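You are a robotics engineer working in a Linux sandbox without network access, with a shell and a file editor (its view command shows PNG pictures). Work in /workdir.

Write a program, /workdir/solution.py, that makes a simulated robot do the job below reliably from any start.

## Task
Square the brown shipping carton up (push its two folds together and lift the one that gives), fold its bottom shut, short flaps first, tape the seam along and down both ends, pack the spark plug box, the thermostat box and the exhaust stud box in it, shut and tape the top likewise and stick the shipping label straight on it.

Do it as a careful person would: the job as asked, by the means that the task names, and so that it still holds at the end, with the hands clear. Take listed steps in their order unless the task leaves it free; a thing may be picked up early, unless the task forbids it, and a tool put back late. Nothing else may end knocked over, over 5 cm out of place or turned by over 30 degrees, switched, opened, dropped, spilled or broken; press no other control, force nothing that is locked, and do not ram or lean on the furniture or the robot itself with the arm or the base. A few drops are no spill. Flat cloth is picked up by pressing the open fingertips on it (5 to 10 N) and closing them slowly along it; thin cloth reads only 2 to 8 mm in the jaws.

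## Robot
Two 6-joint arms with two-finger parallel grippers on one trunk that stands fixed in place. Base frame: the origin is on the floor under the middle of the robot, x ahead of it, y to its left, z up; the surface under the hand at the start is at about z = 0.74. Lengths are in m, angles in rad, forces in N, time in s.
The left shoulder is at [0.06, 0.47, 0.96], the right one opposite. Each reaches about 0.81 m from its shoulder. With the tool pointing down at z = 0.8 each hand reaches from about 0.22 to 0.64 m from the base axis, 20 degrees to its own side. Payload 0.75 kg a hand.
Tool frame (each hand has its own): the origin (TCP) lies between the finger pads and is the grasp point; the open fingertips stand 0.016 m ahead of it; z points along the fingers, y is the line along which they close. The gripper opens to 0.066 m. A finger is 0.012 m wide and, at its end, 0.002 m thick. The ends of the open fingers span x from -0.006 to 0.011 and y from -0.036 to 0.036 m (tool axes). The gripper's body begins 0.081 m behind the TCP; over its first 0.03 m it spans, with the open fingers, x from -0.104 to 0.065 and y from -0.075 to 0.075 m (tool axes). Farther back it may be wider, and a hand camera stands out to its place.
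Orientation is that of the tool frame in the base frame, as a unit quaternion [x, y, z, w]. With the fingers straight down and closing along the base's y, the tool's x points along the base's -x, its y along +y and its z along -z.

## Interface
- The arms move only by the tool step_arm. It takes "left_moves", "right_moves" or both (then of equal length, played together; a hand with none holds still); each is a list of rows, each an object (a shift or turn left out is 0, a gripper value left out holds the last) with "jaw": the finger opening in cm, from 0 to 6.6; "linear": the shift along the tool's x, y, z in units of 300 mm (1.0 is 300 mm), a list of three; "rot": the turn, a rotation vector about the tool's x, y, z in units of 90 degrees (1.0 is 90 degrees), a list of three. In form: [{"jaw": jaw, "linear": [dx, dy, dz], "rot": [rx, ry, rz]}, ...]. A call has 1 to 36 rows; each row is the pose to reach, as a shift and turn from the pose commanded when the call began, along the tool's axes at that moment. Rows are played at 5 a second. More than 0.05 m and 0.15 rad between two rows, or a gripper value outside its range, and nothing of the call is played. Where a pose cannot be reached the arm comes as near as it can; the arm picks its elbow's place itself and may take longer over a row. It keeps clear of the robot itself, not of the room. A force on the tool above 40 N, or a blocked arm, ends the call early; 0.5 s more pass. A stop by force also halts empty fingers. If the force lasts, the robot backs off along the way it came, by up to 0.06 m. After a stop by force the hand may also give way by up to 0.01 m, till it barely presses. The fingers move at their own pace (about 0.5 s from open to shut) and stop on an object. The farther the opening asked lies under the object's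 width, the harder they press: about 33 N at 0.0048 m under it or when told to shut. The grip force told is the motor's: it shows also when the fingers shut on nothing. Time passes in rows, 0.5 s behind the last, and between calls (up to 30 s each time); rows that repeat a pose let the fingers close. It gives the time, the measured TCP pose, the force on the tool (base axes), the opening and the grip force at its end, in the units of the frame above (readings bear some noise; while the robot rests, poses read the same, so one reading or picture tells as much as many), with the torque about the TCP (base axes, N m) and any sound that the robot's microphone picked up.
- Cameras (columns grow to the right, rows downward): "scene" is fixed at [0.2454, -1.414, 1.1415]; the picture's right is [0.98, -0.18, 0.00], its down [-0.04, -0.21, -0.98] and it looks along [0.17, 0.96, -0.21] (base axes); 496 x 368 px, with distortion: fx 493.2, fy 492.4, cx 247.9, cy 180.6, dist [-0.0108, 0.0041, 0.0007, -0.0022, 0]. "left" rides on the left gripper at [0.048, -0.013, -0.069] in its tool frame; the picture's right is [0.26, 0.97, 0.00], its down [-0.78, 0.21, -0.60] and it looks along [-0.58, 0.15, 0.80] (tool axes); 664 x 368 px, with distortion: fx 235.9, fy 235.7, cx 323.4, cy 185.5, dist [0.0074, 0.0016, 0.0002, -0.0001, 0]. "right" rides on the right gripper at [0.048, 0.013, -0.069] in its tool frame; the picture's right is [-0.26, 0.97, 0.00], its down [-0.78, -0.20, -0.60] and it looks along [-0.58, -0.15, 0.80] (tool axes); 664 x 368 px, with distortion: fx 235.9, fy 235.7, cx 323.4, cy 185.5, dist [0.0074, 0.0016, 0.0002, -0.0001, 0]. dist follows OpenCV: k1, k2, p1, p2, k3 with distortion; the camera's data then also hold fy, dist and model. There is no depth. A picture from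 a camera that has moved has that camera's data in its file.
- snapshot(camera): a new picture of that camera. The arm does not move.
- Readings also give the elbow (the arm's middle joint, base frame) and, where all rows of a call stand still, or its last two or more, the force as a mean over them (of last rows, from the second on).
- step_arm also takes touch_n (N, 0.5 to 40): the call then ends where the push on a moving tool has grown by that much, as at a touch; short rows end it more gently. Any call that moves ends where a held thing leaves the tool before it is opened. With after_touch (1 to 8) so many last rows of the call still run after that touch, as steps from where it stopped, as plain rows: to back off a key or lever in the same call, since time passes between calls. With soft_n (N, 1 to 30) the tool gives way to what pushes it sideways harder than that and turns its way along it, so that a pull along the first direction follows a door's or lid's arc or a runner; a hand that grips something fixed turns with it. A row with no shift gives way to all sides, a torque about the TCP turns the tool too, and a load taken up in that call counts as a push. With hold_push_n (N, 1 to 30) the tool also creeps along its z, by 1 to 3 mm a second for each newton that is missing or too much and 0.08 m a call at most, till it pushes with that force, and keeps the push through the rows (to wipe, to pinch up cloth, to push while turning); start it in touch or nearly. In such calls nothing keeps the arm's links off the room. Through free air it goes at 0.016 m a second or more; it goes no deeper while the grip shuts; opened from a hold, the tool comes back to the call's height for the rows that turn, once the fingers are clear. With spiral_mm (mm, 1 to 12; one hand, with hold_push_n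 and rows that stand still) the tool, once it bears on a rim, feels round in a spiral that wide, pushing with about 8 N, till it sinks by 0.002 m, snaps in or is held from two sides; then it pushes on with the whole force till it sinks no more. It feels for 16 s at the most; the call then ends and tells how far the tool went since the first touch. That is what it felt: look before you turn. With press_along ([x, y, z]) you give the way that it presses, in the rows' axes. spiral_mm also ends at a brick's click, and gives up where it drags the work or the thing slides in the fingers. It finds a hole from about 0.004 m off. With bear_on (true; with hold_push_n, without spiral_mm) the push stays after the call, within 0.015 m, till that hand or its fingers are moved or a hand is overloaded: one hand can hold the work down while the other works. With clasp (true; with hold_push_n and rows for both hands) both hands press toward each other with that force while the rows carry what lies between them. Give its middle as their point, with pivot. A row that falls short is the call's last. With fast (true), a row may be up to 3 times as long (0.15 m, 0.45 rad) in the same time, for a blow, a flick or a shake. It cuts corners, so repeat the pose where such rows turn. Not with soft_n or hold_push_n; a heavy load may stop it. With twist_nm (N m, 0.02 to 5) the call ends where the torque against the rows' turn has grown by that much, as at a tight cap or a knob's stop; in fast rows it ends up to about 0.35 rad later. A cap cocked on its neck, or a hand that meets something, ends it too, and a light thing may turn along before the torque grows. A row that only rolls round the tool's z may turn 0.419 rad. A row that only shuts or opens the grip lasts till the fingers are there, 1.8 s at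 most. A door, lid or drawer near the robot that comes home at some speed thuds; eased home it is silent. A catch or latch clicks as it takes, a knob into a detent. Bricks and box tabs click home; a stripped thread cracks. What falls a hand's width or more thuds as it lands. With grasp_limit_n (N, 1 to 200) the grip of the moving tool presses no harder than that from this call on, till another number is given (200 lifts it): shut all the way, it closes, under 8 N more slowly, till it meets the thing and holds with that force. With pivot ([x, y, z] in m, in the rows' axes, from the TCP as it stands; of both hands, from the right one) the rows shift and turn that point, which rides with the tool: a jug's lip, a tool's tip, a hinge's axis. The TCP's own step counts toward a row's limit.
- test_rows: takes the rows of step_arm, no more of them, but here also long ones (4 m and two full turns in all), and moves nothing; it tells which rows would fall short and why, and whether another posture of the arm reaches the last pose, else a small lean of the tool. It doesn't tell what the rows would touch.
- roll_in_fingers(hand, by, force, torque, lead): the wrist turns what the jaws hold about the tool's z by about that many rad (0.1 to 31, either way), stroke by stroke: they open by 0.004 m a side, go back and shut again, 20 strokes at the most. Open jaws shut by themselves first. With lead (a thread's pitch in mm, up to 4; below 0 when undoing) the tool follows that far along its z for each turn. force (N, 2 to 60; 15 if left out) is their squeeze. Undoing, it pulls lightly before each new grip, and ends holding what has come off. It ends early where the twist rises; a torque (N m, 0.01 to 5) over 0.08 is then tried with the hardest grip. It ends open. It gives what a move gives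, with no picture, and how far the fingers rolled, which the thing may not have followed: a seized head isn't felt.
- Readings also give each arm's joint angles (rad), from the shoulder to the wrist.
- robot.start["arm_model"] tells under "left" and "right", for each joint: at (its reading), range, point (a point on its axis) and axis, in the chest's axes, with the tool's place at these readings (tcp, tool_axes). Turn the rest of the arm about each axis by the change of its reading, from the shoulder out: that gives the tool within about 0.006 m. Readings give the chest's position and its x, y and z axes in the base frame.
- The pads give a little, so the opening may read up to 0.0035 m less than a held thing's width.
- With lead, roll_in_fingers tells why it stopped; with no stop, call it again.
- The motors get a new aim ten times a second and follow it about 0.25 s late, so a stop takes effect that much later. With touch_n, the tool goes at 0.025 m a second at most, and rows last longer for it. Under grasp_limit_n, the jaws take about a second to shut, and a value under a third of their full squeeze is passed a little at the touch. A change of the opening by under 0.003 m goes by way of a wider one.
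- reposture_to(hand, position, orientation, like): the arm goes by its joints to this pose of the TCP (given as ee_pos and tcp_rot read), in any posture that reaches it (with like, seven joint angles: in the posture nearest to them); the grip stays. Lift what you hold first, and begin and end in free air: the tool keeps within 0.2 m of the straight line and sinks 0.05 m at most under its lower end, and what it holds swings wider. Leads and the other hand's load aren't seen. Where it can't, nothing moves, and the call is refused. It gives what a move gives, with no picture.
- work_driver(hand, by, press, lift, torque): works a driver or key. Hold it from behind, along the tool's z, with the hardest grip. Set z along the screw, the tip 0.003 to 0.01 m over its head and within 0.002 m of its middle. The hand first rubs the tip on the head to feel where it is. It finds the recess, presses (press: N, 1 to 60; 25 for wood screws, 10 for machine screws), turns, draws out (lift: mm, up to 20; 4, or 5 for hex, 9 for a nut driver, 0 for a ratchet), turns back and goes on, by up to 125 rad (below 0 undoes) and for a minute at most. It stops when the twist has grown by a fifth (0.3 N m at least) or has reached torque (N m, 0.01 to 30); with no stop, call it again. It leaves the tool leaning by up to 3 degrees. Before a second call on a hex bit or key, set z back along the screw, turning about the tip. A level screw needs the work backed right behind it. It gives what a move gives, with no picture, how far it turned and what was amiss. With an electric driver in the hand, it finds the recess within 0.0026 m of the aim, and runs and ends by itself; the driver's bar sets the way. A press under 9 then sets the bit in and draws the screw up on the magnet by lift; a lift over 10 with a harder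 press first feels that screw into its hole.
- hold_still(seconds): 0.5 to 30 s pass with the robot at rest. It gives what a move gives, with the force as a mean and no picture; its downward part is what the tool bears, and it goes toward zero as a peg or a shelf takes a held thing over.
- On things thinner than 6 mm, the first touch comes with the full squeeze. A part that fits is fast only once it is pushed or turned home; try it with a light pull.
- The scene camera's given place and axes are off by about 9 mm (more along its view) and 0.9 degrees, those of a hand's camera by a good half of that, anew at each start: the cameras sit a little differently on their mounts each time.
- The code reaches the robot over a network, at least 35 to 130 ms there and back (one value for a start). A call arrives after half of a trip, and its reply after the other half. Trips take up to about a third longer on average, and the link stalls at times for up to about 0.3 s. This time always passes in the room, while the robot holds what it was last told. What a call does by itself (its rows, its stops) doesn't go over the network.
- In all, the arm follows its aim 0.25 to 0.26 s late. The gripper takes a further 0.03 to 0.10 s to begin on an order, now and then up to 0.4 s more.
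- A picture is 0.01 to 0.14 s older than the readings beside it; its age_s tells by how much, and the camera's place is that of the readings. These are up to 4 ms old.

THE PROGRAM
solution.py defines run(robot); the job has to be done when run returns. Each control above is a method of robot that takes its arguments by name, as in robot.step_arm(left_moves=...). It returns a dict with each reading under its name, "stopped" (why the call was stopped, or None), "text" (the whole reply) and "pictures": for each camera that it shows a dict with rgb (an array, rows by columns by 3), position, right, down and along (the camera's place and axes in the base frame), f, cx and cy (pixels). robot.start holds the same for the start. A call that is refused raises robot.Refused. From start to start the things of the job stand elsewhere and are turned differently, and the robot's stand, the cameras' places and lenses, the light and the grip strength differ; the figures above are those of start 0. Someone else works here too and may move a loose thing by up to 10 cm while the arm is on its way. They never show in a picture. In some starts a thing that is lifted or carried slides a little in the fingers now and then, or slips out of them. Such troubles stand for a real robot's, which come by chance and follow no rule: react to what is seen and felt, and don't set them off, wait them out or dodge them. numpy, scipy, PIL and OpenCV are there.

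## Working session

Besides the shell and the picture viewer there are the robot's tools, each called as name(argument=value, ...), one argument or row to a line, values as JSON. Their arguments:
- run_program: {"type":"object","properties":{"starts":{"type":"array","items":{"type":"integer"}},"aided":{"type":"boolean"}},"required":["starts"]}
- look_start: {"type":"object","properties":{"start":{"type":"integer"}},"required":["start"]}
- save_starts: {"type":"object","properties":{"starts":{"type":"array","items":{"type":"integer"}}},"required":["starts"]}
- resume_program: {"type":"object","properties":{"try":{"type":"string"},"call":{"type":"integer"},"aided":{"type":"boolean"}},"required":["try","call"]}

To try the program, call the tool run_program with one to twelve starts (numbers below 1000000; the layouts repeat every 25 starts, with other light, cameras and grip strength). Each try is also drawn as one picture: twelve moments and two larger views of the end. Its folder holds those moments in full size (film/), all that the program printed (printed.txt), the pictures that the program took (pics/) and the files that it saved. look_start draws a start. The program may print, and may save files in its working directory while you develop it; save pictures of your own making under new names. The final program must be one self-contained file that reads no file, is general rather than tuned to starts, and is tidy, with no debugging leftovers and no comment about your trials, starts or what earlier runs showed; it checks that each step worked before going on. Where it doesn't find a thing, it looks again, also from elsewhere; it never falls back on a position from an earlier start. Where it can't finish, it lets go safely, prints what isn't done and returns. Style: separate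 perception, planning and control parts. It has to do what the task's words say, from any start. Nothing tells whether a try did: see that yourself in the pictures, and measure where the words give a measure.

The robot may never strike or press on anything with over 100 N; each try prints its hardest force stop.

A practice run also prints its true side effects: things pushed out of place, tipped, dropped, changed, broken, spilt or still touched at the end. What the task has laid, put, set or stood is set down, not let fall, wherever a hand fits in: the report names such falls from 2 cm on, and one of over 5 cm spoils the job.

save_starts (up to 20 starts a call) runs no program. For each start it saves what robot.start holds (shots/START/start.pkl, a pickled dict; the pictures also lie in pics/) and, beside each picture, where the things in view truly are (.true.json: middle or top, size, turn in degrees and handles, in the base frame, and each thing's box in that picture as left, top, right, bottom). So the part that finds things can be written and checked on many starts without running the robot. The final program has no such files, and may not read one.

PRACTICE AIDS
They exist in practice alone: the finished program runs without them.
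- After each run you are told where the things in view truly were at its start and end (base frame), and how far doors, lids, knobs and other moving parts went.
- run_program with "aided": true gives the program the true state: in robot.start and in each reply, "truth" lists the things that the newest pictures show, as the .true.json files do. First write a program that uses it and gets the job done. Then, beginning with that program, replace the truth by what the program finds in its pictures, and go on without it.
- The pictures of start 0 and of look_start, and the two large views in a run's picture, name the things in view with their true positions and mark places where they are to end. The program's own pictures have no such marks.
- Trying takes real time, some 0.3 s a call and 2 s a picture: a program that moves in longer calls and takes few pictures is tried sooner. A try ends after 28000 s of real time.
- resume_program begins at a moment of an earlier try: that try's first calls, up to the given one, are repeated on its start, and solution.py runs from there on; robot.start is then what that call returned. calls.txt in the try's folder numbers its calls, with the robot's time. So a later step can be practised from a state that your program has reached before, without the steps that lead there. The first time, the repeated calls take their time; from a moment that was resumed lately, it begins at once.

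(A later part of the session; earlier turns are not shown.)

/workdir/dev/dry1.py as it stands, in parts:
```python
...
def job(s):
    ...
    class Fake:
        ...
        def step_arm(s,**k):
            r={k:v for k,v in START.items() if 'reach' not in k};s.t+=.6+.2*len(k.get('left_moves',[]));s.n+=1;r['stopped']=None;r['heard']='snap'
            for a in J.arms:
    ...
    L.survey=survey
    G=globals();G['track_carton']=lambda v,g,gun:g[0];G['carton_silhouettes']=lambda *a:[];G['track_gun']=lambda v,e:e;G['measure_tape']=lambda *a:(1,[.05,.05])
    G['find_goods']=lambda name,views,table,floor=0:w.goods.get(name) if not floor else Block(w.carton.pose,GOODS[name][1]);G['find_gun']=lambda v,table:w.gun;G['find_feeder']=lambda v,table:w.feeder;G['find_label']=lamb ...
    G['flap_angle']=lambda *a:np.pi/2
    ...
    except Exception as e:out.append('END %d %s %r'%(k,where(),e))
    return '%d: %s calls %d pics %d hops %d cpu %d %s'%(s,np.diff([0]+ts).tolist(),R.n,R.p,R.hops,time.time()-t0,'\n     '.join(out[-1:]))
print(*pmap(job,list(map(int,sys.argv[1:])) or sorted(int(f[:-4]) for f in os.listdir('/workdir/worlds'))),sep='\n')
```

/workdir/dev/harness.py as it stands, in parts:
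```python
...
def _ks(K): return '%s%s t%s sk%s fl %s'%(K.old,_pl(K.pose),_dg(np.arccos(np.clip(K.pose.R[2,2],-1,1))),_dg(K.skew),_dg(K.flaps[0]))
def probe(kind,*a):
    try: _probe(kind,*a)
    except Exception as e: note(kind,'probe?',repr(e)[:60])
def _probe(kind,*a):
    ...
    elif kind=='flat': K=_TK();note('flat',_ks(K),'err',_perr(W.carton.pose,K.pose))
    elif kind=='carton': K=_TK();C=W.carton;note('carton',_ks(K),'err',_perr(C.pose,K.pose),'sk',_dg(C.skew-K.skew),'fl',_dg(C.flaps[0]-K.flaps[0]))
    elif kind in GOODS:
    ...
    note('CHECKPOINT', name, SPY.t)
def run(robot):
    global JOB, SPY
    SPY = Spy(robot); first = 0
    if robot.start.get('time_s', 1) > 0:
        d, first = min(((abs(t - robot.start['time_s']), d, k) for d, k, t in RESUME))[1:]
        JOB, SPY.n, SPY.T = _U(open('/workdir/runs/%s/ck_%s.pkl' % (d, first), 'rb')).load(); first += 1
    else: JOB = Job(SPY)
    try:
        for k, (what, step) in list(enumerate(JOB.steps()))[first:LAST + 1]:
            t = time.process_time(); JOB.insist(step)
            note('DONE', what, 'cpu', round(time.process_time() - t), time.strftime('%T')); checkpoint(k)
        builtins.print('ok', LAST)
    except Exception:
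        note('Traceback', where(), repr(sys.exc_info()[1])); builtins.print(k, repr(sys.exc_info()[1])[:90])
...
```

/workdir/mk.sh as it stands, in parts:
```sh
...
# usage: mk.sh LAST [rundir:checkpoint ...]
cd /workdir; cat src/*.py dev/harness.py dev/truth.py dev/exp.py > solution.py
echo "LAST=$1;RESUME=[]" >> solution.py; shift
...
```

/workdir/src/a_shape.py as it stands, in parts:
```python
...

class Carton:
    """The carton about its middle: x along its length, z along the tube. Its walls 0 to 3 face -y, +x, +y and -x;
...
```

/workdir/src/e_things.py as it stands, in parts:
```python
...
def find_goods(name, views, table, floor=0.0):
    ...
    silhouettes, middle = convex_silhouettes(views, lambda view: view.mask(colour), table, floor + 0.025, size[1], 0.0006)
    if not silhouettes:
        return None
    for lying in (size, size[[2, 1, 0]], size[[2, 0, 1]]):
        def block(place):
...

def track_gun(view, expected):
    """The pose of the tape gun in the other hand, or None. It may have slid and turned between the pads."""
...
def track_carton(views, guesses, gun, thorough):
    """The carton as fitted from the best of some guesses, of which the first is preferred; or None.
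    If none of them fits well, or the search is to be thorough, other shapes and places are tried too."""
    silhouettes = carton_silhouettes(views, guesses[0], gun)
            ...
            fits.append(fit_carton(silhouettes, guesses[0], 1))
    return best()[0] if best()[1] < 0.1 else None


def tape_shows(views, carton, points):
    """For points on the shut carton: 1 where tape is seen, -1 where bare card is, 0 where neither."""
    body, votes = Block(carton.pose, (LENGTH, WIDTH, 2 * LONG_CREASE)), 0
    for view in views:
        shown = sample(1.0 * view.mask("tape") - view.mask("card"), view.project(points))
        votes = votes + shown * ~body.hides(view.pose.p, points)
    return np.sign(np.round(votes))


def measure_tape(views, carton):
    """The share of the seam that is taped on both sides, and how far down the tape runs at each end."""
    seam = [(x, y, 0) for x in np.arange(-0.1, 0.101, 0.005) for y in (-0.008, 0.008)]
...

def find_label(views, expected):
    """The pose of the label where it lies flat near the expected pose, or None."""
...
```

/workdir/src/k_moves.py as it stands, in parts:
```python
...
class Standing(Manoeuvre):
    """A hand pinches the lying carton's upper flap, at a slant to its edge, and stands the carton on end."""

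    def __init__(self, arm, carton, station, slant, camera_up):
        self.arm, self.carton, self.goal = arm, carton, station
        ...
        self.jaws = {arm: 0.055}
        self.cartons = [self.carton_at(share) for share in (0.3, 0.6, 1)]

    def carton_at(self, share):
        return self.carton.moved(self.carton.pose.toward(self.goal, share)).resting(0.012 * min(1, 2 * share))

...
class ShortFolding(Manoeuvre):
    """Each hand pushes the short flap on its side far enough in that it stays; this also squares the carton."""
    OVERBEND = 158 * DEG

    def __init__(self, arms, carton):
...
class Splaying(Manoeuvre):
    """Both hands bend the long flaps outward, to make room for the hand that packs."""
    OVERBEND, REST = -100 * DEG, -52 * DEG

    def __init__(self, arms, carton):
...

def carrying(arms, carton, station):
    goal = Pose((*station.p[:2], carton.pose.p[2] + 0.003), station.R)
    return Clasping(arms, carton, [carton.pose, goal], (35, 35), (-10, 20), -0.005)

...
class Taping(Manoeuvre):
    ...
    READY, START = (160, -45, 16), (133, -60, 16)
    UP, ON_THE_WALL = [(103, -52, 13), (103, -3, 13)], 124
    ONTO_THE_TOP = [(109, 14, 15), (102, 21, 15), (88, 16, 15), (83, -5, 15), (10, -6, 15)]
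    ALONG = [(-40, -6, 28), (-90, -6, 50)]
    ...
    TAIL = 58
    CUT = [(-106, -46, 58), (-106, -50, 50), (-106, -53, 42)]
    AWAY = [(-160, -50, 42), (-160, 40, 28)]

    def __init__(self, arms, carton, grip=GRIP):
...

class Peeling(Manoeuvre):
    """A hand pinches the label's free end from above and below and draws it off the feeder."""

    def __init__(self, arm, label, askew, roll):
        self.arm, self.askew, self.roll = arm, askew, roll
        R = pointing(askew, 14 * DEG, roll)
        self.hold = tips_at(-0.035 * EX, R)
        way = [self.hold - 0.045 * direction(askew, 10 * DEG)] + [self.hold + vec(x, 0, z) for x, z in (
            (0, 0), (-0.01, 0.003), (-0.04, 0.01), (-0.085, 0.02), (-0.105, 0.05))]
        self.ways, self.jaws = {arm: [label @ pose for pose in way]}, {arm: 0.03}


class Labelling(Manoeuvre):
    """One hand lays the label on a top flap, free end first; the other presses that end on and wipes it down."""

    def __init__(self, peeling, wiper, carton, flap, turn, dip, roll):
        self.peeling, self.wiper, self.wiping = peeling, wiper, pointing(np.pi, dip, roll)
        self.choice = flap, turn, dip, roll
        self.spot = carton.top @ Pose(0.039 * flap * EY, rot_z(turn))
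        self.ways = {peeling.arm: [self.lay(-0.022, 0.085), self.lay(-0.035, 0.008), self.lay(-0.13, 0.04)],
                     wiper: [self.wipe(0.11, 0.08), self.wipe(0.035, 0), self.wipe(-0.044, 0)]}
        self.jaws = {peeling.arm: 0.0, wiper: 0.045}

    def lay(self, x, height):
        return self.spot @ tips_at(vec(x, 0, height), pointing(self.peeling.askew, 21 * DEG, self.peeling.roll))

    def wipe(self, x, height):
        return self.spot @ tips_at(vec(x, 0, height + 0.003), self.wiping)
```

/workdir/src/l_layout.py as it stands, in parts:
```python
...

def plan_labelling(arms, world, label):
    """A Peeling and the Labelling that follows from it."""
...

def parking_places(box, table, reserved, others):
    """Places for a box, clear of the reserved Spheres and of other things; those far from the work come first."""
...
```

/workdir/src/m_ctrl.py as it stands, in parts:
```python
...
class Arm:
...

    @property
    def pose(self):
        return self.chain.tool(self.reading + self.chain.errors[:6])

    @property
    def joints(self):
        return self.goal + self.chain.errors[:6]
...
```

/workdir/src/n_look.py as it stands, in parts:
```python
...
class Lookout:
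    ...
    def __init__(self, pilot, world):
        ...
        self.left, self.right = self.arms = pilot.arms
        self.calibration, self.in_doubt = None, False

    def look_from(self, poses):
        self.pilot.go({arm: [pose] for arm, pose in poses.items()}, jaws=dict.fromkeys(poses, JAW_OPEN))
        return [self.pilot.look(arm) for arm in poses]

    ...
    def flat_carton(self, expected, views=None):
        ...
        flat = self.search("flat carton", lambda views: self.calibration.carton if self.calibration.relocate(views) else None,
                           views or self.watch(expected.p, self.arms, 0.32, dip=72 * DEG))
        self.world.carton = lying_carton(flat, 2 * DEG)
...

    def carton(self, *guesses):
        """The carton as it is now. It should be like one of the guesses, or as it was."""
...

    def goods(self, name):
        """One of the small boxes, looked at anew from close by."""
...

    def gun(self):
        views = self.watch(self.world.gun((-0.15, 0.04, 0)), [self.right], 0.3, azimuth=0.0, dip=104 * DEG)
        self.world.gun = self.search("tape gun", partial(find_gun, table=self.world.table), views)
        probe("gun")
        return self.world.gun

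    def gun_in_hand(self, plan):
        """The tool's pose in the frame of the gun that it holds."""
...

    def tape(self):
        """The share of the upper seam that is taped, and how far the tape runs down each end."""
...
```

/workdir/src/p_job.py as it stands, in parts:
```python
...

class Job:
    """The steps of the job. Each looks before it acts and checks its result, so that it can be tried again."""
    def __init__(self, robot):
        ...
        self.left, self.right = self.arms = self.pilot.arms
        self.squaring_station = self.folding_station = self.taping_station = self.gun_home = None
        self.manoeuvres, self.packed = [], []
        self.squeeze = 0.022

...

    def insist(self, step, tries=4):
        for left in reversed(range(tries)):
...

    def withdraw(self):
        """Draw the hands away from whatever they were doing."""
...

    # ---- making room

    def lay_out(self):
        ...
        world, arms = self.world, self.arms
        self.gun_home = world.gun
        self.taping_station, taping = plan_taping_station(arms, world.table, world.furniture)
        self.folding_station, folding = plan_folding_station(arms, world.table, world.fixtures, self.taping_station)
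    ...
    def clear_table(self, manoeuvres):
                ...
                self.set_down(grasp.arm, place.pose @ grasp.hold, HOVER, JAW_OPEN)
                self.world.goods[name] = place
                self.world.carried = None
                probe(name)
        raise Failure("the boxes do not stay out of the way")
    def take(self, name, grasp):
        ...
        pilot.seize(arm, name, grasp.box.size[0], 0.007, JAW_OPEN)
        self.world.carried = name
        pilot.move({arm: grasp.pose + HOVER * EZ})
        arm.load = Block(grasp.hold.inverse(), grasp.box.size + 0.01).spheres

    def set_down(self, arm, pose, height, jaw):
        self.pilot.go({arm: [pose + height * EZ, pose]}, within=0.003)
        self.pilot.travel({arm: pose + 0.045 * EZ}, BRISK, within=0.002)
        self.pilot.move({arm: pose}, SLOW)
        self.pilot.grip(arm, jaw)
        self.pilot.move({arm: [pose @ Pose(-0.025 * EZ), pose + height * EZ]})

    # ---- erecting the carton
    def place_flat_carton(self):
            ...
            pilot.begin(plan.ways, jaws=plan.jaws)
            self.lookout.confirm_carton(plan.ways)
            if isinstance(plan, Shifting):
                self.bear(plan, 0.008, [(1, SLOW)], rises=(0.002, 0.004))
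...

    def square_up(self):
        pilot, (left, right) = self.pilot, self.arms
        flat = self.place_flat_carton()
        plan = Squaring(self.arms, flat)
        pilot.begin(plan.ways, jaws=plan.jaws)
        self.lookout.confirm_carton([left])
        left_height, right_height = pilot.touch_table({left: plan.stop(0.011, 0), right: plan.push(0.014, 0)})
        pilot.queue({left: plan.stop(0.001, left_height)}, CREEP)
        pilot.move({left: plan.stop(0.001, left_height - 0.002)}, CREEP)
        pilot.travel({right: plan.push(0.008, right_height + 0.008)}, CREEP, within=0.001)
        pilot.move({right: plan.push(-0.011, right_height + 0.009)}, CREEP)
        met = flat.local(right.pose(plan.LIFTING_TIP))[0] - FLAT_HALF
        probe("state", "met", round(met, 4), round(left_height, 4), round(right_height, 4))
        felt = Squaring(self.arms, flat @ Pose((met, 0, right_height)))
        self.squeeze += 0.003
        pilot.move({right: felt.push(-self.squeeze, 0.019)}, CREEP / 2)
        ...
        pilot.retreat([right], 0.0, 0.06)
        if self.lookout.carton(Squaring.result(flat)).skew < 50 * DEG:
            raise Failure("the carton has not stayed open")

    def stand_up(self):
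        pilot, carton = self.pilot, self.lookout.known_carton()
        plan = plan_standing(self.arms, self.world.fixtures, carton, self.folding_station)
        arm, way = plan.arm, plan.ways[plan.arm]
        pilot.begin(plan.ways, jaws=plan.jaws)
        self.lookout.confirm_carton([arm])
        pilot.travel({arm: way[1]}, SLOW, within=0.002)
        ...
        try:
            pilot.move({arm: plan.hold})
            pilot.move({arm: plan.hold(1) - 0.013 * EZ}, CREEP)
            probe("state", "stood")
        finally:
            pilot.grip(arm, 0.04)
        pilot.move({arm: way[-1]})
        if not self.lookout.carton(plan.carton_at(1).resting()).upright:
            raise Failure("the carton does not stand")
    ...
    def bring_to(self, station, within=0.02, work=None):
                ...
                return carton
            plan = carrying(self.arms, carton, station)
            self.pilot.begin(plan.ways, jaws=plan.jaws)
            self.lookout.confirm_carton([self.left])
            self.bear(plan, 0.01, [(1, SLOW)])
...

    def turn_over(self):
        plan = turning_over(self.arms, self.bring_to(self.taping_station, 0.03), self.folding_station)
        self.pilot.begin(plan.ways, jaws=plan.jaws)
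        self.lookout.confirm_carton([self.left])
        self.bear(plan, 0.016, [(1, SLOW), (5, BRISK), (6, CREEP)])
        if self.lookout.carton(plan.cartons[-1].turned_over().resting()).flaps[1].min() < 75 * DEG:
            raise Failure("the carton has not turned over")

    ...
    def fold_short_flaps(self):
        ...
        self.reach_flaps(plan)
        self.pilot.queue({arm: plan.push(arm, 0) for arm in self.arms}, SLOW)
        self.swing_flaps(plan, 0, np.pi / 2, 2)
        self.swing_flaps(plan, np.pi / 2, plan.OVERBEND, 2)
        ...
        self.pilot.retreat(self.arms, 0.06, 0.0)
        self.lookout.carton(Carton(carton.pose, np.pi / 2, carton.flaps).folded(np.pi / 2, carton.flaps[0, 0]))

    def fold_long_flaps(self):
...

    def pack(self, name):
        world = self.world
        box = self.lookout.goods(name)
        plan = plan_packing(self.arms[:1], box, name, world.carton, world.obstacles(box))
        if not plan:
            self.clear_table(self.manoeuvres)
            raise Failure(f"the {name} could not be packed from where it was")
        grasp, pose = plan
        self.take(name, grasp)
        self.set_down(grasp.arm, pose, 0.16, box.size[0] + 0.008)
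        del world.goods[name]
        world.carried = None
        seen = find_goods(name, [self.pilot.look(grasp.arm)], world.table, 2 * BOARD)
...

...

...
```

```bash
cd /workdir; export OMP_NUM_THREADS=1; cat > /tmp/e.py <<'E'
exec(open('/workdir/dev/ed.py').read())
# ---------------- perception
sub('src/e_things.py','''    """The carton as fitted from the best of some guesses, of which the first is preferred; or None.
''','''    """The carton as fitted from the best of some guesses, of which the first is preferred, and its mismatch.
''','''    if not silhouettes:
        return None
    fits = [fit_carton''','''    if not silhouettes:
        return None, np.inf
    fits = [fit_carton''','''    return best()[0] if best()[1] < 0.1 else None
''','''    return best()


def carton_has_moved(view, carton, gun):
    """Whether a good part of the carton's outline is far from where it should be."""
    parts = [panel.edges for panel in carton.panels()]
    return any(np.mean(silhouette.misfit(parts) > 20) > 0.17 for silhouette in carton_silhouettes([view], carton, gun))


def shows_in_carton(name, view, carton):
    """Whether one of the small boxes is seen through the carton's opening."""
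    opening = view.covered(Block(carton.top, (LENGTH, WIDTH, 0)).edges)
    return (opened(view.mask(GOODS[name][0]), 3) & opening).sum() > 200
''','''def track_gun(''','''def gun_lies_at(view, pose):
    """Whether the tape gun's red handle and roll show where this pose has them."""
    red = grown(view.mask("red"), 7)
    regions = [view.covered(pose(part)) & ~view.robot_mask for part in GUN_RED[:2]]
    return all((red & region).sum() >= 0.6 * region.sum() - 100 for region in regions)


def track_gun(''')
cut('src/e_things.py','def find_label(',None,'''def fit_label(views, expected, margin):
    """The pose of the label, in the plane of the expected pose and within a margin of it; or None."""
    silhouettes = []
    for view in views:
        ground = view.mask("card") | view.mask("tape") | (view.dark_patches[0] > 0) & ~view.robot_mask
        near = view.covered(Block(expected, LABEL.size + (2 * margin, 2 * margin, 0)).edges)
        place = view.covered(Block(expected, LABEL.size).edges)
        mask = pieces_at(opened(closed(view.white_mask & (view.light > 0.8), 5), 5) & near, place, 0.2 * place.sum() + 50)
        if mask is not None:
            silhouettes.append(Silhouette(view, convex(mask), ground))
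    if not silhouettes:
        return None

    def pose(e):
        return expected @ Pose((*e[:2], 0), rot_z(e[2]))
    e, off = fit_model(lambda e: all_misfits(silhouettes, [Block(pose(e), LABEL.size).edges]),
                       [(0, 0, turn) for turn in (0, -0.3, 0.3)], vec(0.02, 0.02, 0.3))
    return pose(e) if off < 0.35 else None


def find_label(views, expected, margin):
    """Like fit_label, with a second fit round the first."""
    rough = fit_label(views, expected, margin)
    return rough and fit_label(views, rough, 0.012)
''')
# ---------------- planning
sub('src/k_moves.py',
'''        self.cartons = [self.carton_at(share) for share in (0.3, 0.6, 1)]
''','''        self.cartons = [self.carton_at(share).resting() for share in np.linspace(0.1, 1, 7)]
''',
'.resting(0.012 * min(1, 2 * share))','.resting(self.LIFT * min(1, 2 * share))',
'''and stands the carton on end."""
''','''and stands the carton on end."""
    LIFT = 0.018
''',
'''    OVERBEND = 158 * DEG
''','''    start, OVERBEND = 0, 158 * DEG
''','''    OVERBEND, REST = -100 * DEG, -52 * DEG
''','''    start, OVERBEND, REST = 0, -100 * DEG, -52 * DEG
''',
'''def carrying(arms, carton, station):''','''def carrying(arms, carton, station, tilt=35, rolls=(-10, 20)):''',
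'[carton.pose, goal], (35, 35), (-10, 20), -0.005)','[carton.pose, goal], (tilt, tilt), rolls, -0.005)')
cut('src/k_moves.py','class Peeling',None,'''class Peeling(Manoeuvre):
    """A hand pinches the label's free end from above and below and draws it off the feeder."""
    PINCH = Pose(-0.035 * EX)

    def __init__(self, arm, label, askew, roll):
        self.arm, self.askew, self.roll = arm, askew, roll
        pinch = tips_at(self.PINCH.p, pointing(askew, 14 * DEG, roll))
        way = [pinch - 0.045 * direction(askew, 10 * DEG)] + [pinch + vec(x, 0, z) for x, z in (
            (0, 0), (-0.01, 0.003), (-0.04, 0.01), (-0.085, 0.02), (-0.105, 0.05))]
        self.ways, self.jaws = {arm: [label @ pose for pose in way]}, {arm: 0.03}


class Labelling(Manoeuvre):
    """The holder lays the label on a top flap, free end first, and keeps its own body beyond the carton's end.
    The presser presses the label on, from that end. hold is the holder's pose in the label's frame."""
    DROOP = Peeling.PINCH @ Pose(R=rot_y(10 * DEG)) @ Peeling.PINCH.inverse()
    WHILE_HELD, WHEN_FREE = np.linspace(0.04, 0.004, 4), np.linspace(-0.008, -0.044, 4)

    def __init__(self, peeling, presser, carton, flap, turn, dip, roll):
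        self.holder, self.presser, self.pressing = peeling.arm, presser, pointing(np.pi, dip, roll)
        self.hold = tips_at(Peeling.PINCH.p, pointing(peeling.askew, 0, peeling.roll))
        self.pitch = 21 * DEG / np.cos(peeling.askew)
        self.spot = carton.top @ Pose(0.038 * flap * EY, rot_z(turn)) @ Pose(-0.055 * abs(peeling.askew) * EX)
        self.ways = {self.holder: [self.lay(-0.02, 0.085), self.lay(-0.035, 0.008), self.lay(-0.13, 0.04)],
                     presser: [self.press(0.11, 0.08), self.press(0.04, 0), self.press(-0.044, 0)]}
        self.jaws = {self.holder: 0.0, presser: 0.04}

    def lay(self, x, height):
        return self.spot @ Pose((x, 0, height), rot_y(self.pitch)) @ Peeling.PINCH.inverse() @ self.hold

    def press(self, x, height):
        return self.spot @ tips_at(vec(x, 0, height + 0.003), self.pressing)
''')
cut('src/l_layout.py','def plan_labelling(','def parking_places','''def plan_carrying(arms, fixtures, carton, station):
    """The usual way to carry the carton or, where that is cramped, one with the hands turned otherwise."""
    def work(tilt, *rolls):
        yield carrying(arms, carton, station, tilt, rolls)
    grips = np.array(list(product((35, 50, 22), (-10, 25, -45, 60), (20, 50, 75, -15))))
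    costs = np.abs(grips - grips[0]) @ (0.02, 0.01, 0.01)
    return choose([(cost + 0.7 * (cost > 0), partial(work, *grip)) for cost, grip in zip(costs, grips)], fixtures, "carrying")[0]


def plan_labelling(arms, carton, label):
    """A Peeling and the Labelling that follows from it."""
    def work(peeling, *choice):
        yield peeling
        yield Labelling(peeling, arms[peeling.arm is arms[0]], carton, *choice)
    peelings = [Peeling(arm, label, askew * DEG, roll * np.pi / 2)
                for arm in arms for askew in (0, 12, -12, 25, -25, 38, -38) for roll in (1, -1)]
    peelings = [peeling for peeling in peelings if peeling.volume.gaps(carton.panels()).min() > 0.015]
    options = [(1.5 * abs(peeling.askew) + 0.01 * abs(dip - 60) + 0.05 * roll, partial(work, peeling, flap, turn, dip * DEG, roll))
               for peeling in peelings for flap in (1, -1) for turn in (0, np.pi) for dip in (60, 45, 80) for roll in (0, np.pi)]
    return choose(options, ROBOT_STAND, "labelling")


def plan_labelling_station(arms, world):
    """Where the carton is or, if it is in the way there, a place to which it can be carried."""
    carton, here = world.carton, station_of(world.carton)

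    def work(station):
        if station is not here:
            yield carrying(arms, carton, station)
        yield from plan_labelling(arms, carton.moved(station).resting(), world.feeder @ LABEL.pose)
    places = stations(world.table, vec(*here.p[:2], here.yaw), (0.31, 0.36), (-0.27, -0.2, 0.0, 0.08), (-60, -90))
    options = [(0, partial(work, here))] + [(0.7 + 0.3 * cost, partial(work, station)) for cost, station in places]
    first = choose(options, ROBOT_STAND, "labelling")[0]
    return station_of(first.cartons[-1]) if first.cartons else here


''')
# ---------------- looking
sub('src/n_look.py','''        self.calibration, self.in_doubt = None, False
''','''        self.calibration = self.doubted_place = None
        self.in_doubt, self.foreseen = False, []
''',
'''        self.pilot.go({arm: [pose] for arm, pose in poses.items()}, jaws=dict.fromkeys(poses, JAW_OPEN))
''','''        self.pilot.go({arm: [pose] for arm, pose in poses.items()}, jaws={arm: JAW_OPEN for arm in poses if not arm.loaded})
''')
cut('src/n_look.py','    def carton(self','    def goods(','''    def carton(self, expected):
        """The carton as it is now. It should be as expected, or else as it was or as foreseen."""
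        world = self.world
        guesses = list(dict.fromkeys([expected, world.carton, *self.foreseen]))
        world.carton = expected
        for distance, dip, tolerance in ((0.35, 62, 0.075), (0.38, 72, 0.085), (0.36, 50, 0.1), (0.42, 62, 0.15)):
            target = world.carton.pose.p
            views = self.watch(target - 0.02 * EZ, self.arms, distance, dip=dip * DEG)
            found, mismatch = track_carton(views, guesses, world.gun, self.in_doubt)
            if mismatch < 0.3:
                world.carton = found
                guesses.append(found)
            probe("carton", mismatch)
            if mismatch < tolerance and np.linalg.norm(found.pose.p - target) < 0.06:
                self.in_doubt, self.foreseen = False, []
                return found
        raise Failure("the carton is not recognised")

    def known_carton(self):
        return self.carton(self.world.carton) if self.in_doubt else self.world.carton

    def confirm_carton(self, arm):
        """A last look before the hands touch the carton, in case somebody has moved it.
        A place that has been doubted and found right is not doubted again."""
        carton = self.world.carton
        if self.doubted_place and stride(self.doubted_place, carton.pose) < 0.01:
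            self.doubted_place = None
        elif carton_has_moved(self.pilot.look(arm), carton, self.world.gun):
            self.doubted_place = carton.pose
            raise Failure("the carton is not where it was")

''')
cut('src/n_look.py','    def tape(self',None,'''    def packed(self, name):
        """Whether one of the small boxes is in the carton."""
        carton = self.known_carton()
        return any(shows_in_carton(name, *self.watch(carton.pose.p, [self.left], 0.3, carton.pose.yaw, dip * DEG), carton)
                   for dip in (76, 66))

    def taped(self):
        """Whether tape runs along the whole upper seam and well down both ends."""
        carton = self.carton(self.world.carton)
        if carton.flaps[0].min() < 75 * DEG:
            return False
        obstacles, yaw = self.world.obstacles(), carton.pose.yaw
        views = self.look_from({arm: plan_view(arm, carton.top((-0.1 * arm.chain.side, 0, -0.03)), 0.22, obstacles, azimuth, 60 * DEG)
                                for arm, azimuth in zip(self.arms, (yaw, yaw + np.pi - 0.4))})
        cover, tails = measure_tape(views, carton)
        note("TAPE", round(cover, 2), np.round(tails, 3))
        return cover > 0.85 and min(tails) > 0.025

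    def label_on_feeder(self):
        """The pose of the label on the feeder, or None. The feeder is looked for anew if the label is not where it was."""
        world = self.world
        for distance, dip in ((0.24, 75), (0.3, 85), (0.22, 62)):
            views = self.watch(world.feeder(LABEL.pose.p), [self.left], distance, dip=dip * DEG)
            label = find_label(views, world.feeder @ LABEL.pose, 0.014)
            probe("label", label)
            if label:
                world.feeder = label @ LABEL.pose.inverse()
                return label
            world.feeder = self.search("label feeder", partial(find_feeder, table=world.table), views)
        return None

    def label_in_hand(self, plan):
        """The holder's pose in the frame of the label that it holds, as the presser sees it; or None."""
        expected = plan.holder.pose @ plan.hold.inverse() @ plan.DROOP
        label = find_label([self.pilot.look(plan.presser)], expected, 0.04)
        probe("label", label)
        return label and label.inverse() @ expected @ plan.hold

    def label_on_carton(self, plan):
        """The label's pose beside the planned one."""
        for dip in (85, 70):
            label = find_label(self.watch(plan.spot.p, [plan.presser], 0.24, dip=dip * DEG), plan.spot, 0.03)
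            probe("label", label, plan.spot)
            if label:
                return plan.spot.inverse() @ label
        raise Failure("the label is not seen on the carton")
''')
sub('src/m_ctrl.py','''    @property
    def has_lost_hold''','''    @property
    def loaded(self):
        return len(self.load.rows) > 0

    @property
    def has_lost_hold''')
E
python3 /tmp/e.py; grep -n "views=None" -A8 src/n_look.py | head -3
```

```text
79:    def flat_carton(self, expected, views=None):
80-        """The pose of the flat carton, which should lie about as expected."""
81-        self.calibration.places.append(vec(*expected.p[:2], expected.yaw))
```

```bash
cd /workdir; export OMP_NUM_THREADS=1; cat > /tmp/e.py <<'E'
exec(open('/workdir/dev/ed.py').read())
J='src/p_job.py'
sub('src/n_look.py','def flat_carton(self, expected, views=None)','def flat_carton(self, expected)','views or self.watch(expected.p','self.watch(expected.p')
cut('src/n_look.py','    def gun(self)','        probe("gun")','''    def gun(self):
        """The tape gun on the table; if it has slipped out of the hand, it is looked for under that."""
        world, held = self.world, self.right.pose @ Taping.GRIP.inverse()
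        world.gun = world.gun or on_table(*held.p[:2], held.yaw, GUN_HEIGHT)
        views = self.watch(world.gun((-0.15, 0.04, 0)), [self.right], 0.3, azimuth=0.0, dip=104 * DEG)
        world.gun = self.search("tape gun", partial(find_gun, table=world.table), views)
''')
sub('src/n_look.py','''        return self.world.gun

''','''        return world.gun

''')
sub(J,'''        self.squaring_station = self.folding_station = self.taping_station = self.gun_home = None
        self.manoeuvres, self.packed = [], []
''','''        self.squaring_station = self.folding_station = self.taping_station = None
        self.grasp = self.gun_home = self.labelling = None
        self.manoeuvres = []
''','''        self.gun_home = world.gun
''','')
cut(J,'    def insist(','    def withdraw','''    def insist(self, step, tries=5):
        for left in reversed(range(tries)):
            try:
                self.put_back()
                return step()
            except TROUBLES as trouble:
                note("TROUBLE", repr(trouble)[:90], where())
                self.withdraw()
                if not left:
                    raise

''')
sub(J,'''    # ---- making room
''','''    def put_back(self):
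        """Return a box or the tape gun that a failed try has left in a hand or out of its place."""
        if self.world.carried and self.grasp.arm.held_width:
            self.set_down(self.grasp.arm, self.grasp.pose, HOVER, JAW_OPEN)
        self.world.carried = None
        if self.gun_home:
            self.return_gun()

    def leave(self):
        """Set down what the hands still hold and take them clear."""
        for chore in (self.put_back, self.put_back, partial(self.pilot.begin, {})):
            try:
                chore()
            except TROUBLES:
                self.withdraw()

    # ---- making room
''','''                self.world.goods[name] = place
                self.world.carried = None
''','''                self.world.goods[name] = place
''','''        self.world.carried = name
        pilot.move({arm: grasp.pose + HOVER * EZ})
        arm.load = Block(grasp.hold.inverse(), grasp.box.size + 0.01).spheres
''','''        self.grasp, self.world.carried = grasp, name
        arm.load = Block(grasp.hold.inverse(), grasp.box.size + 0.01).spheres
        pilot.move({arm: grasp.pose + HOVER * EZ})
''','''        self.pilot.go({arm: [pose + height * EZ, pose]}, within=0.003)
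        self.pilot.travel({arm: pose + 0.045 * EZ}, BRISK, within=0.002)
        self.pilot.move({arm: pose}, SLOW)
        self.pilot.grip(arm, jaw)
        self.pilot.move({arm: [pose @ Pose(-0.025 * EZ), pose + height * EZ]})
''','''        """Lower a box from this height until it rests on something, and let it go."""
        pilot = self.pilot
        pilot.go({arm: [pose + height * EZ, pose]}, within=0.003)
        pilot.travel({arm: pose + 0.045 * EZ}, BRISK, within=0.002)
        for above in (0.022, 0):
            pilot.move({arm: pose + above * EZ}, SLOW)
            if arm.lag[2] < -0.01:
                pilot.move({arm: arm.aim - (arm.lag[2] + 0.003) * EZ}, SLOW)
                break
        pilot.grip(arm, jaw)
        self.world.carried = None
        pilot.move({arm: [arm.aim @ Pose(-0.025 * EZ), pose + height * EZ]})
''','''            self.lookout.confirm_carton(plan.ways)
''','''            self.lookout.confirm_carton(next(iter(plan.ways)))
''','''    def square_up(self):
        pilot, (left, right) = self.pilot, self.arms
        flat = self.place_flat_carton()
        plan = Squaring(self.arms, flat)
        pilot.begin(plan.ways, jaws=plan.jaws)
        self.lookout.confirm_carton([left])
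''','''    def square_up(self):
        carton = self.lookout.known_carton() if self.lookout.foreseen else self.world.carton
        if carton.skew < STAYS_OPEN:
            carton = self.open_carton(self.place_flat_carton() if carton.skew < 10 * DEG else flat_under(carton))
        if carton.skew < STAYS_OPEN:
            raise Failure("the carton has not stayed open")

    def open_carton(self, flat):
        """Push the folds together, lift the one that gives and bend the carton past square; gives the carton."""
        pilot, (left, right) = self.pilot, self.arms
        plan = Squaring(self.arms, flat)
        pilot.begin(plan.ways, jaws=plan.jaws)
        self.lookout.confirm_carton(left)
        self.lookout.foreseen = [opened_up := Squaring.result(flat)]
''','''        if self.lookout.carton(Squaring.result(flat)).skew < 50 * DEG:
            raise Failure("the carton has not stayed open")
''','''        return self.lookout.carton(opened_up)
''','''        plan = plan_standing(self.arms, self.world.fixtures, carton, self.folding_station)
''','''        if carton.upright:
            return
        plan = plan_standing(self.arms, self.world.things, carton, self.folding_station)
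''','confirm_carton([arm])','confirm_carton(arm)','confirm_carton([self.left])','confirm_carton(self.left)',
'''        try:
            pilot.move({arm: plan.hold})
            pilot.move({arm: plan.hold(1) - 0.013 * EZ}, CREEP)
''','''        self.lookout.foreseen = plan.cartons[-1:]
        try:
            pilot.move({arm: plan.hold})
            pilot.move({arm: plan.hold(1) - (plan.LIFT + 0.001) * EZ}, CREEP)
''','self.lookout.carton(plan.carton_at(1).resting()).upright','self.lookout.carton(plan.cartons[-1]).upright',
'plan = carrying(self.arms, carton, station)','plan = plan_carrying(self.arms, self.world.things, carton, station)',
'''    def turn_over(self):
''','''    def turn_over(self):
        if self.lookout.known_carton().flaps[1].min() > SHUT_FLAP:
            return
''','''        self.bear(plan, 0.016, [(1, SLOW), (5, BRISK), (6, CREEP)])
        if self.lookout.carton(plan.cartons[-1].turned_over().resting()).flaps[1].min() < 75 * DEG:
''','''        self.lookout.foreseen = [turned := plan.cartons[-1].turned_over().resting()]
        self.bear(plan, 0.016, [(1, SLOW), (5, BRISK), (6, CREEP)])
        if self.lookout.carton(turned).flaps[1].min() < SHUT_FLAP:
''','''BRISK, within=0.002)

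    def fold_short''','''BRISK, within=0.002)
        self.pilot.queue({arm: plan.push(arm, plan.start) for arm in self.arms}, SLOW)

    def fold_short''','''        self.pilot.queue({arm: plan.push(arm, 0) for arm in self.arms}, SLOW)
''','','''        self.lookout.carton(Carton(carton.pose, np.pi / 2, carton.flaps).folded(np.pi / 2, carton.flaps[0, 0]))
''','''        squared = Carton(carton.pose, np.pi / 2, carton.flaps)
        if self.lookout.carton(squared.folded(np.pi / 2, carton.flaps[0, 0])).flaps[0, 1::2].min() < 45 * DEG:
            raise Failure("a short flap has sprung open")
''')
cut(J,'    def pack(self','    def follow_carton','''    def pack(self, name):
        world, lookout = self.world, self.lookout
        if not (lookout.in_doubt and lookout.packed(name)):
            self.put_in(name, self.bring_to(self.folding_station, 0.035))
            if not lookout.packed(name):
                raise Failure(f"the {name} is not in the carton")
        probe(name, None, "packed")
        del world.goods[name]

    def put_in(self, name, carton):
        box = self.lookout.goods(name)
        plan = plan_packing(self.arms[:1], box, name, carton, self.world.obstacles(box))
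        if not plan:
            self.clear_table(self.manoeuvres)
            raise Failure(f"the {name} could not be packed from where it was")
        grasp, pose = plan
        self.take(name, grasp)
        self.pilot.go({grasp.arm: [pose + 0.16 * EZ, pose]})
        self.lookout.confirm_carton(grasp.arm)
        self.set_down(grasp.arm, pose, 0.16, box.size[0] + 0.008)

    # ---- taping

    def tape_seam(self):
        if self.lookout.in_doubt and self.lookout.taped():
            return
        plan = Taping(self.arms, self.bring_to(self.taping_station, 0.015))
        self.take_gun(self.lookout.gun(), plan.postures[self.right][1])
        self.pilot.go({self.right: plan.ways[self.right]}, BRISK, within=0.002)
        plan = Taping(self.arms, self.world.carton, self.lookout.gun_in_hand(plan))
        self.hold_flaps(plan)
        self.cut_tape(self.lay_tape(self.anchor_tape(plan)))
        self.return_gun()
        if not self.lookout.taped():
            raise Failure("the tape does not cover the seam and both ends")

    def take_gun(self, gun, bend=None):
        pilot, arm, pose = self.pilot, self.right, gun @ Taping.GRIP
        pilot.go({arm: [pose @ Pose(-0.06 * EZ), pose]}, jaws={arm: 0.044}, bend=bend)
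        if not gun_lies_at(pilot.look(arm), gun):
            raise Failure("the tape gun has been moved")
        self.gun_home = self.gun_home or gun
        pilot.travel({arm: pose}, SLOW, within=0.001)
        pilot.seize(arm, "tape gun's handle", 0.022, 0.004, 0.044)
        arm.load, self.world.gun = GUN.at(Taping.GRIP.inverse()), None
        pilot.move({arm: pose + 0.06 * EZ}, SLOW)

    def return_gun(self):
        for _ in range(3):
            if self.right.held_width:
                self.set_gun_down()
            gun = self.lookout.gun()
            shift, turn = (gun @ Taping.GRIP).gap(self.gun_home @ Taping.GRIP)
            if shift < 0.022 and turn < 12 * DEG:
                self.gun_home = None
                return
            self.take_gun(gun)
        raise Failure("the tape gun is not back in its place")

    def set_gun_down(self):
        pilot, arm, pose = self.pilot, self.right, self.gun_home @ Taping.GRIP
        pilot.begin({arm: [pose + 0.07 * EZ, pose]}, BRISK, bend=arm.bend)
        pilot.move({arm: pose + 0.04 * EZ}, SLOW)
        with suppress(Blocked):
            pilot.move({arm: pose + 0.001 * EZ}, CREEP / 2, touch_n=15)
        probe("state", "gun down", (arm.pose.p - pose.p).round(3))
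        pilot.grip(arm, 0.044)
        self.world.gun = self.gun_home
        pilot.move({arm: arm.aim @ Pose(-0.05 * EZ)}, SLOW)

    def hold_flaps(self, plan):
        pilot, arm = self.pilot, self.left
        pilot.go({arm: plan.ways[arm]}, within=0.002)
        self.lookout.confirm_carton(arm)
        pilot.move({arm: plan.hold_flaps(0)}, SLOW)
        pilot.grip(arm, 0.04)
        pilot.bear_down(arm, HOLDING_FORCE)
        probe("state", "holding")
        self.world.carton = self.world.carton.folded(np.pi / 2, np.pi / 2)

    def anchor_tape(self, plan):
        """Roll the tape's end onto the carton; once it sticks, the tape is heard to rip off its roll.
        Gives the plan as corrected by where the roller has met the carton."""
        pilot = self.pilot
        for _ in range(3):
            pilot.travel({self.right: plan.roller(*plan.START)}, SLOW, within=0.002)
            pilot.heard = ""
            x, _ = self.roll(plan, plan.UP)
            plan = self.follow_carton(plan, x - plan.ON_THE_WALL)
            probe("state", "heard", pilot.heard)
            if "rip" in pilot.heard:
                return plan
            pilot.queue({self.right: [plan.roller(*plan.OFF_THE_WALL), plan.roller(*plan.READY)]}, SLOW)
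            pilot.bear_down(self.left, HOLDING_FORCE + 6)
        raise Failure("the tape's end does not stick")

    def lay_tape(self, plan):
        """Roll the tape along the seam and down the far end; gives the plan as corrected on the way."""
        pilot, left = self.pilot, self.left
        self.roll(plan, plan.ONTO_THE_TOP)
        pilot.retreat([left], 0.03, 0.02)
        pilot.go(plan.steadying.ways, jaws=plan.steadying.jaws, within=0.002)
        pilot.move({left: plan.steady(0)}, SLOW)
        pilot.bear_down(left, HOLDING_FORCE)
        probe("state", "steady")
        self.roll(plan, plan.ALONG, SLOW)
        x, z, lean = plan.OVER_THE_EDGE[-1]
        for _ in range(3):
            reached, height = self.roll(plan, plan.OVER_THE_EDGE)
            if reached < x - 8:
                break
            plan = self.follow_carton(plan, -12)
        while height > 3 - plan.TAIL and z > -plan.TAIL:
            z -= min(12, height + plan.TAIL)
            _, height = self.roll(plan, [(x, z, lean)])
        return plan

    def cut_tape(self, plan):
        pilot = self.pilot
        self.roll(plan, plan.CUT)
        if "snap" not in pilot.heard:
            self.roll(plan, plan.CUT_HARDER)
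        self.roll(plan, plan.AWAY[:1])
        pilot.move({self.right: plan.roller(*plan.AWAY[1])})
        pilot.retreat([self.left], 0.0, 0.04)

''')
cut(J,'    def stick_label',None,'''    def stick_label(self):
        plan = self.labelling or self.peel_label()
        if plan.holder.loaded:
            self.aim_label(plan)
            self.lay_label(plan)
        else:
            self.pilot.begin({plan.presser: plan.ways[plan.presser]}, jaws={plan.presser: plan.jaws[plan.presser]})
            self.dab(plan, plan.WHILE_HELD)
        self.dab(plan, plan.WHEN_FREE)
        self.pilot.move({plan.presser: [plan.press(plan.WHEN_FREE[-1], 0.02), plan.ways[plan.presser][0]]})
        if abs(self.lookout.label_on_carton(plan).yaw) > 8 * DEG:
            print("The label is on, but not straight.")

    def peel_label(self):
        """Draw the label off the feeder; gives the plan for sticking it on."""
        self.lookout.known_carton()
        pilot, carton = self.pilot, self.bring_to(plan_labelling_station(self.arms, self.world))
        label = self.lookout.label_on_feeder()
        if not label:
            raise Failure("there is no label on the feeder")
        peeling, plan = plan_labelling(self.arms, carton, label)
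        arm, way = peeling.arm, peeling.ways[peeling.arm]
        pilot.begin(peeling.ways, jaws=peeling.jaws, within=0.002)
        pilot.travel({arm: way[1]}, SLOW, within=0.001)
        pilot.grip(arm, 0.0)
        self.labelling, arm.load = plan, Block(plan.hold.inverse() @ Pose(-0.02 * EZ), LABEL.size + 0.04 * EZ).spheres
        pilot.move({arm: way[2:]}, CREEP)
        return plan

    def aim_label(self, plan):
        """Bring the label over its spot, and see how it sits in the fingers."""
        self.pilot.go(plan.ways, BRISK, jaws=plan.jaws, within=0.002)
        hold = self.lookout.label_in_hand(plan)
        if not hold:
            if self.lookout.label_on_feeder():
                self.labelling = None
                self.pilot.grip(plan.holder, JAW_OPEN)
                raise Failure("the label has stayed on the feeder")
            self.pilot.go(plan.ways, BRISK, jaws=plan.jaws, within=0.002)
        self.lookout.confirm_carton(plan.presser)
        plan.hold = hold or plan.hold

    def lay_label(self, plan):
        """Lay the label down and press its free end on; then the holder slips out from under the other."""
        pilot, holder = self.pilot, plan.holder
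        pilot.travel({holder: plan.lay(-0.02, 0.065)}, SLOW, within=0.002)
        pilot.move({holder: [plan.lay(-0.022, 0.045), plan.lay(-0.031, 0.025), plan.lay(-0.035, 0.008)]}, CREEP)
        probe("state", "laid")
        pilot.travel({plan.presser: plan.press(plan.WHILE_HELD[0], 0.015)}, within=0.002)
        self.dab(plan, plan.WHILE_HELD)
        holder.let_go()
        pilot.move({holder: plan.lay(-0.035, 0.012)}, CREEP, jaws={holder: 0.008})
        pilot.queue({holder: plan.lay(-0.07, 0.016)}, CREEP)
        pilot.move({holder: plan.lay(-0.13, 0.04)})

    def dab(self, plan, places):
        """Press the fingertips on the label at each place; a stroke would drag the light carton along."""
        arm = plan.presser
        for x in places:
            self.pilot.queue({arm: [plan.press(plan.spot.local(arm.aim(FINGERTIP))[0], 0.008), plan.press(x, 0.008)]}, SLOW)
            self.pilot.move({arm: plan.press(x, -0.007)}, CREEP)
        probe("state", "dabbed")
''')
sub(J,'''class Job:''','''HOLDING_FORCE = 18
STAYS_OPEN = 50 * DEG
# A picture that shows something quite unexpected can also make a fit break down.
TROUBLES = (Failure, ArithmeticError, LookupError, ValueError, cv2.error)


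class Job:''')
open('/workdir/src/q_run.py','w').write('''

def run(robot):
    job = Job(robot)
    steps = job.steps()
    try:
        while steps:
            job.insist(steps[0][1])
            del steps[0]
    except TROUBLES as trouble:
        print(f"Stopped, because {trouble}. Not done: {'; '.join(what for what, _ in steps)}.")
    job.leave()
''')
sub('src/k_moves.py','''    UP, ON_THE_WALL = [(103, -52, 13), (103, -3, 13)], 124
''','''    UP, ON_THE_WALL, OFF_THE_WALL = [(103, -52, 13), (103, -3, 13)], 124, (150, -3, 16)
''','''(-106, -53, 42)]
''','''(-106, -53, 42)]
    CUT_HARDER = [(-104, -58, 35)]
''')
sub('src/a_shape.py','''class Carton:''','''SHUT_FLAP = 75 * DEG


class Carton:''')
for f in('src/e_things.py','src/n_look.py'):sub(f,'< 75 * DEG','< SHUT_FLAP')
sub('dev/harness.py',"'fl',_dg(C.flaps[0]-K.flaps[0]))","'fl',_dg(C.flaps[0]-K.flaps[0]),'mm %.3f'%a[0])","        builtins.print('ok', LAST)","        if LAST>=14: JOB.leave()\n        builtins.print('ok', LAST)",
"def probe(kind,*a):\n","def probe(kind,*a):\n    if not SPY.T: return note(kind,*[x if not isinstance(x,Pose) else _pl(x) for x in a if not isinstance(x,(Manoeuvre,Block))],_pl(JOB.world.carton.pose),*([_dg(JOB.world.carton.flaps[0])] if kind=='carton' else [_mm(a[0].top.local((JOB.right.pose@a[0].grip.inverse()).p)),_mm(JOB.right.force@a[0].top.R/1e3)] if kind=='roller' else ['%s lag %s F %s'%(x.name[0],_mm(x.lag),_mm(x.force/1e3)) for x in JOB.arms] if kind=='state' else []))\n")
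sub('dev/dry1.py',"r['heard']='snap'","r['heard']='snap rip';r['left_wrist_force']=[0,0,18]","lambda v,g,gun:g[0];G['carton_silhouettes']=lambda *a:[]","lambda v,g,gun,t:(g[0],0);G['carton_has_moved']=lambda *a:False;G['gun_lies_at']=G['shows_in_carton']=lambda *a:True","lambda v,expected:expected","lambda v,expected,m:expected",
"    return '%d: %s calls","    out.insert(0,'merit %.1f %s'%(min(m.merit(w.furniture) for m in J.manoeuvres),[perr(p,Pose()) for p in(J.squaring_station,J.folding_station,J.taping_station,w.carton.pose)]))\n    return '%d: %s calls","join(out[-1:])","join(out[:1]+out[1:][-1:])","np.diff([0]+ts).tolist()","ts[-1]")
E
python3 /tmp/e.py; cat > /tmp/a.py <<'E'
exec(open('/workdir/dev/lib.py').read())
W0=pickle.load(open('/workdir/worlds/0.pkl','rb'));print(W0.__dict__.keys())
for s in range(12,24):
    J=job_at('046_start%d'%s,0);W=J.world;W.flat=J.lookout.calibration.carton
    pickle.dump(W,open('/workdir/worlds/%d.pkl'%s,'wb'))
E
python3 /tmp/a.py; time python3 dev/dry1.py
```

```text
dict_keys(['table', 'leaflet', 'feeder', 'gun', 'carton', 'goods', 'flat'])
0: 176 calls 127 pics 30 hops 0 cpu 16 merit 0.2 ['390,-160,-90.0', '360,20,-75.0', '380,-170,-63.0', '360,-130,-63.0']
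     END 5 reach:1973<<lambda>:1968<queue:2020<move:2077<roll:2798<lay_tape:2771<tape_seam:2694<insist:2400 Failure('the right arm cannot reach [0.247 0.109 1.042]')
1: 143 calls 104 pics 26 hops 0 cpu 11 merit 0.2 ['370,-180,-90.0', '360,0,-75.0', '380,-170,-63.0', '360,-130,-63.0']
     END 5 reach:1973<<lambda>:1968<queue:2020<move:2077<roll:2798<lay_tape:2771<tape_seam:2694<insist:2400 Failure('the right arm cannot reach [0.247 0.109 1.042]')
2: 161 calls 116 pics 28 hops 0 cpu 16 merit 0.2 ['390,-180,-90.0', '360,20,-75.0', '380,-170,-63.0', '360,-130,-63.0']
     END 5 reach:1973<<lambda>:1968<queue:2020<move:2077<roll:2798<lay_tape:2771<tape_seam:2694<insist:2400 Failure('the right arm cannot reach [0.247 0.109 1.042]')
3: 180 calls 118 pics 31 hops 0 cpu 14 merit -0.0 ['390,-180,-90.0', '390,0,-67.0', '400,-155,-63.0', '385,-126,-63.0']
     END 5 reach:1973<<lambda>:1968<queue:2020<move:2077<roll:2798<lay_tape:2771<tape_seam:2694<insist:2400 Failure('the right arm cannot reach [0.275 0.109 1.042]')
4: 0 calls 13 pics 2 hops 0 cpu 11 merit 0.2 ['370,-180,-90.0', '360,0,-75.0', '380,-170,-63.0', '481,-247,-86.6']
     END 1 plan_clearing:1861<clear_table:2445<place_flat_carton:2491<square_up:2515<insist:2400 Failure('there is no way to put the thermostat box aside')
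5: 157 calls 116 pics 28 hops 0 cpu 17 merit 0.2 ['390,-180,-90.0', '360,20,-75.0', '380,-170,-63.0', '360,-130,-63.0']
     END 5 reach:1973<<lambda>:1968<queue:2020<move:2077<roll:2798<lay_tape:2771<tape_seam:2694<insist:2400 Failure('the right arm cannot reach [0.247 0.109 1.042]')
6: 215 calls 139 pics 36 hops 0 cpu 20 merit 0.1 ['350,-180,-84.0', '360,0,-75.0', '380,-170,-63.0', '360,-130,-63.0']
     END 5 reach:1973<<lambda>:1968<queue:2020<move:2077<roll:2798<lay_tape:2771<tape_seam:2694<insist:2400 Failure('the right arm cannot reach [0.247 0.109 1.042]')
7: 0 calls 13 pics 2 hops 0 cpu 11 merit 0.2 ['370,-180,-90.0', '360,0,-75.0', '380,-170,-63.0', '386,-210,-87.0']
     END 1 plan_clearing:1861<clear_table:2445<place_flat_carton:2491<square_up:2515<insist:2400 Failure('there is no way to put the exhaust stud box aside')
8: 159 calls 118 pics 28 hops 1 cpu 14 merit 0.2 ['390,-160,-90.0', '360,20,-75.0', '380,-170,-63.0', '360,-130,-63.0']
     END 5 reach:1973<<lambda>:1968<queue:2020<move:2077<roll:2798<lay_tape:2771<tape_seam:2694<insist:2400 Failure('the right arm cannot reach [0.247 0.109 1.042]')
9: 168 calls 115 pics 28 hops 0 cpu 15 merit 0.2 ['390,-180,-90.0', '360,20,-75.0', '380,-170,-63.0', '360,-130,-63.0']
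     END 5 reach:1973<<lambda>:1968<queue:2020<move:2077<roll:2798<lay_tape:2771<tape_seam:2694<insist:2400 Failure('the right arm cannot reach [0.247 0.109 1.042]')
10: 180 calls 127 pics 30 hops 0 cpu 18 merit 0.2 ['390,-180,-90.0', '360,20,-75.0', '380,-170,-63.0', '360,-130,-63.0']
     END 5 reach:1973<<lambda>:1968<queue:2020<move:2077<roll:2798<lay_tape:2771<tape_seam:2694<insist:2400 Failure('the right arm cannot reach [0.247 0.109 1.042]')
11: 170 calls 117 pics 28 hops 0 cpu 13 merit 0.2 ['350,-200,-90.0', '360,0,-75.0', '360,-170,-63.0', '340,-130,-63.0']
     END 5 reach:1973<<lambda>:1968<queue:2020<move:2077<roll:2798<lay_tape:2771<tape_seam:2694<insist:2400 Failure('the right arm cannot reach [0.227 0.108 1.042]')Traceback (most recent call last):
  File "/tmp/a.py", line 4, in <module>
    J=job_at('046_start%d'%s,0);W=J.world;W.flat=J.lookout.calibration.carton
  File "<string>", line 75, in job_at
FileNotFoundError: [Errno 2] No such file or directory: '/workdir/runs/046_start12/ck_0.pkl'

real	1m32.759s
user	3m0.502s
sys	0m0.379s
```

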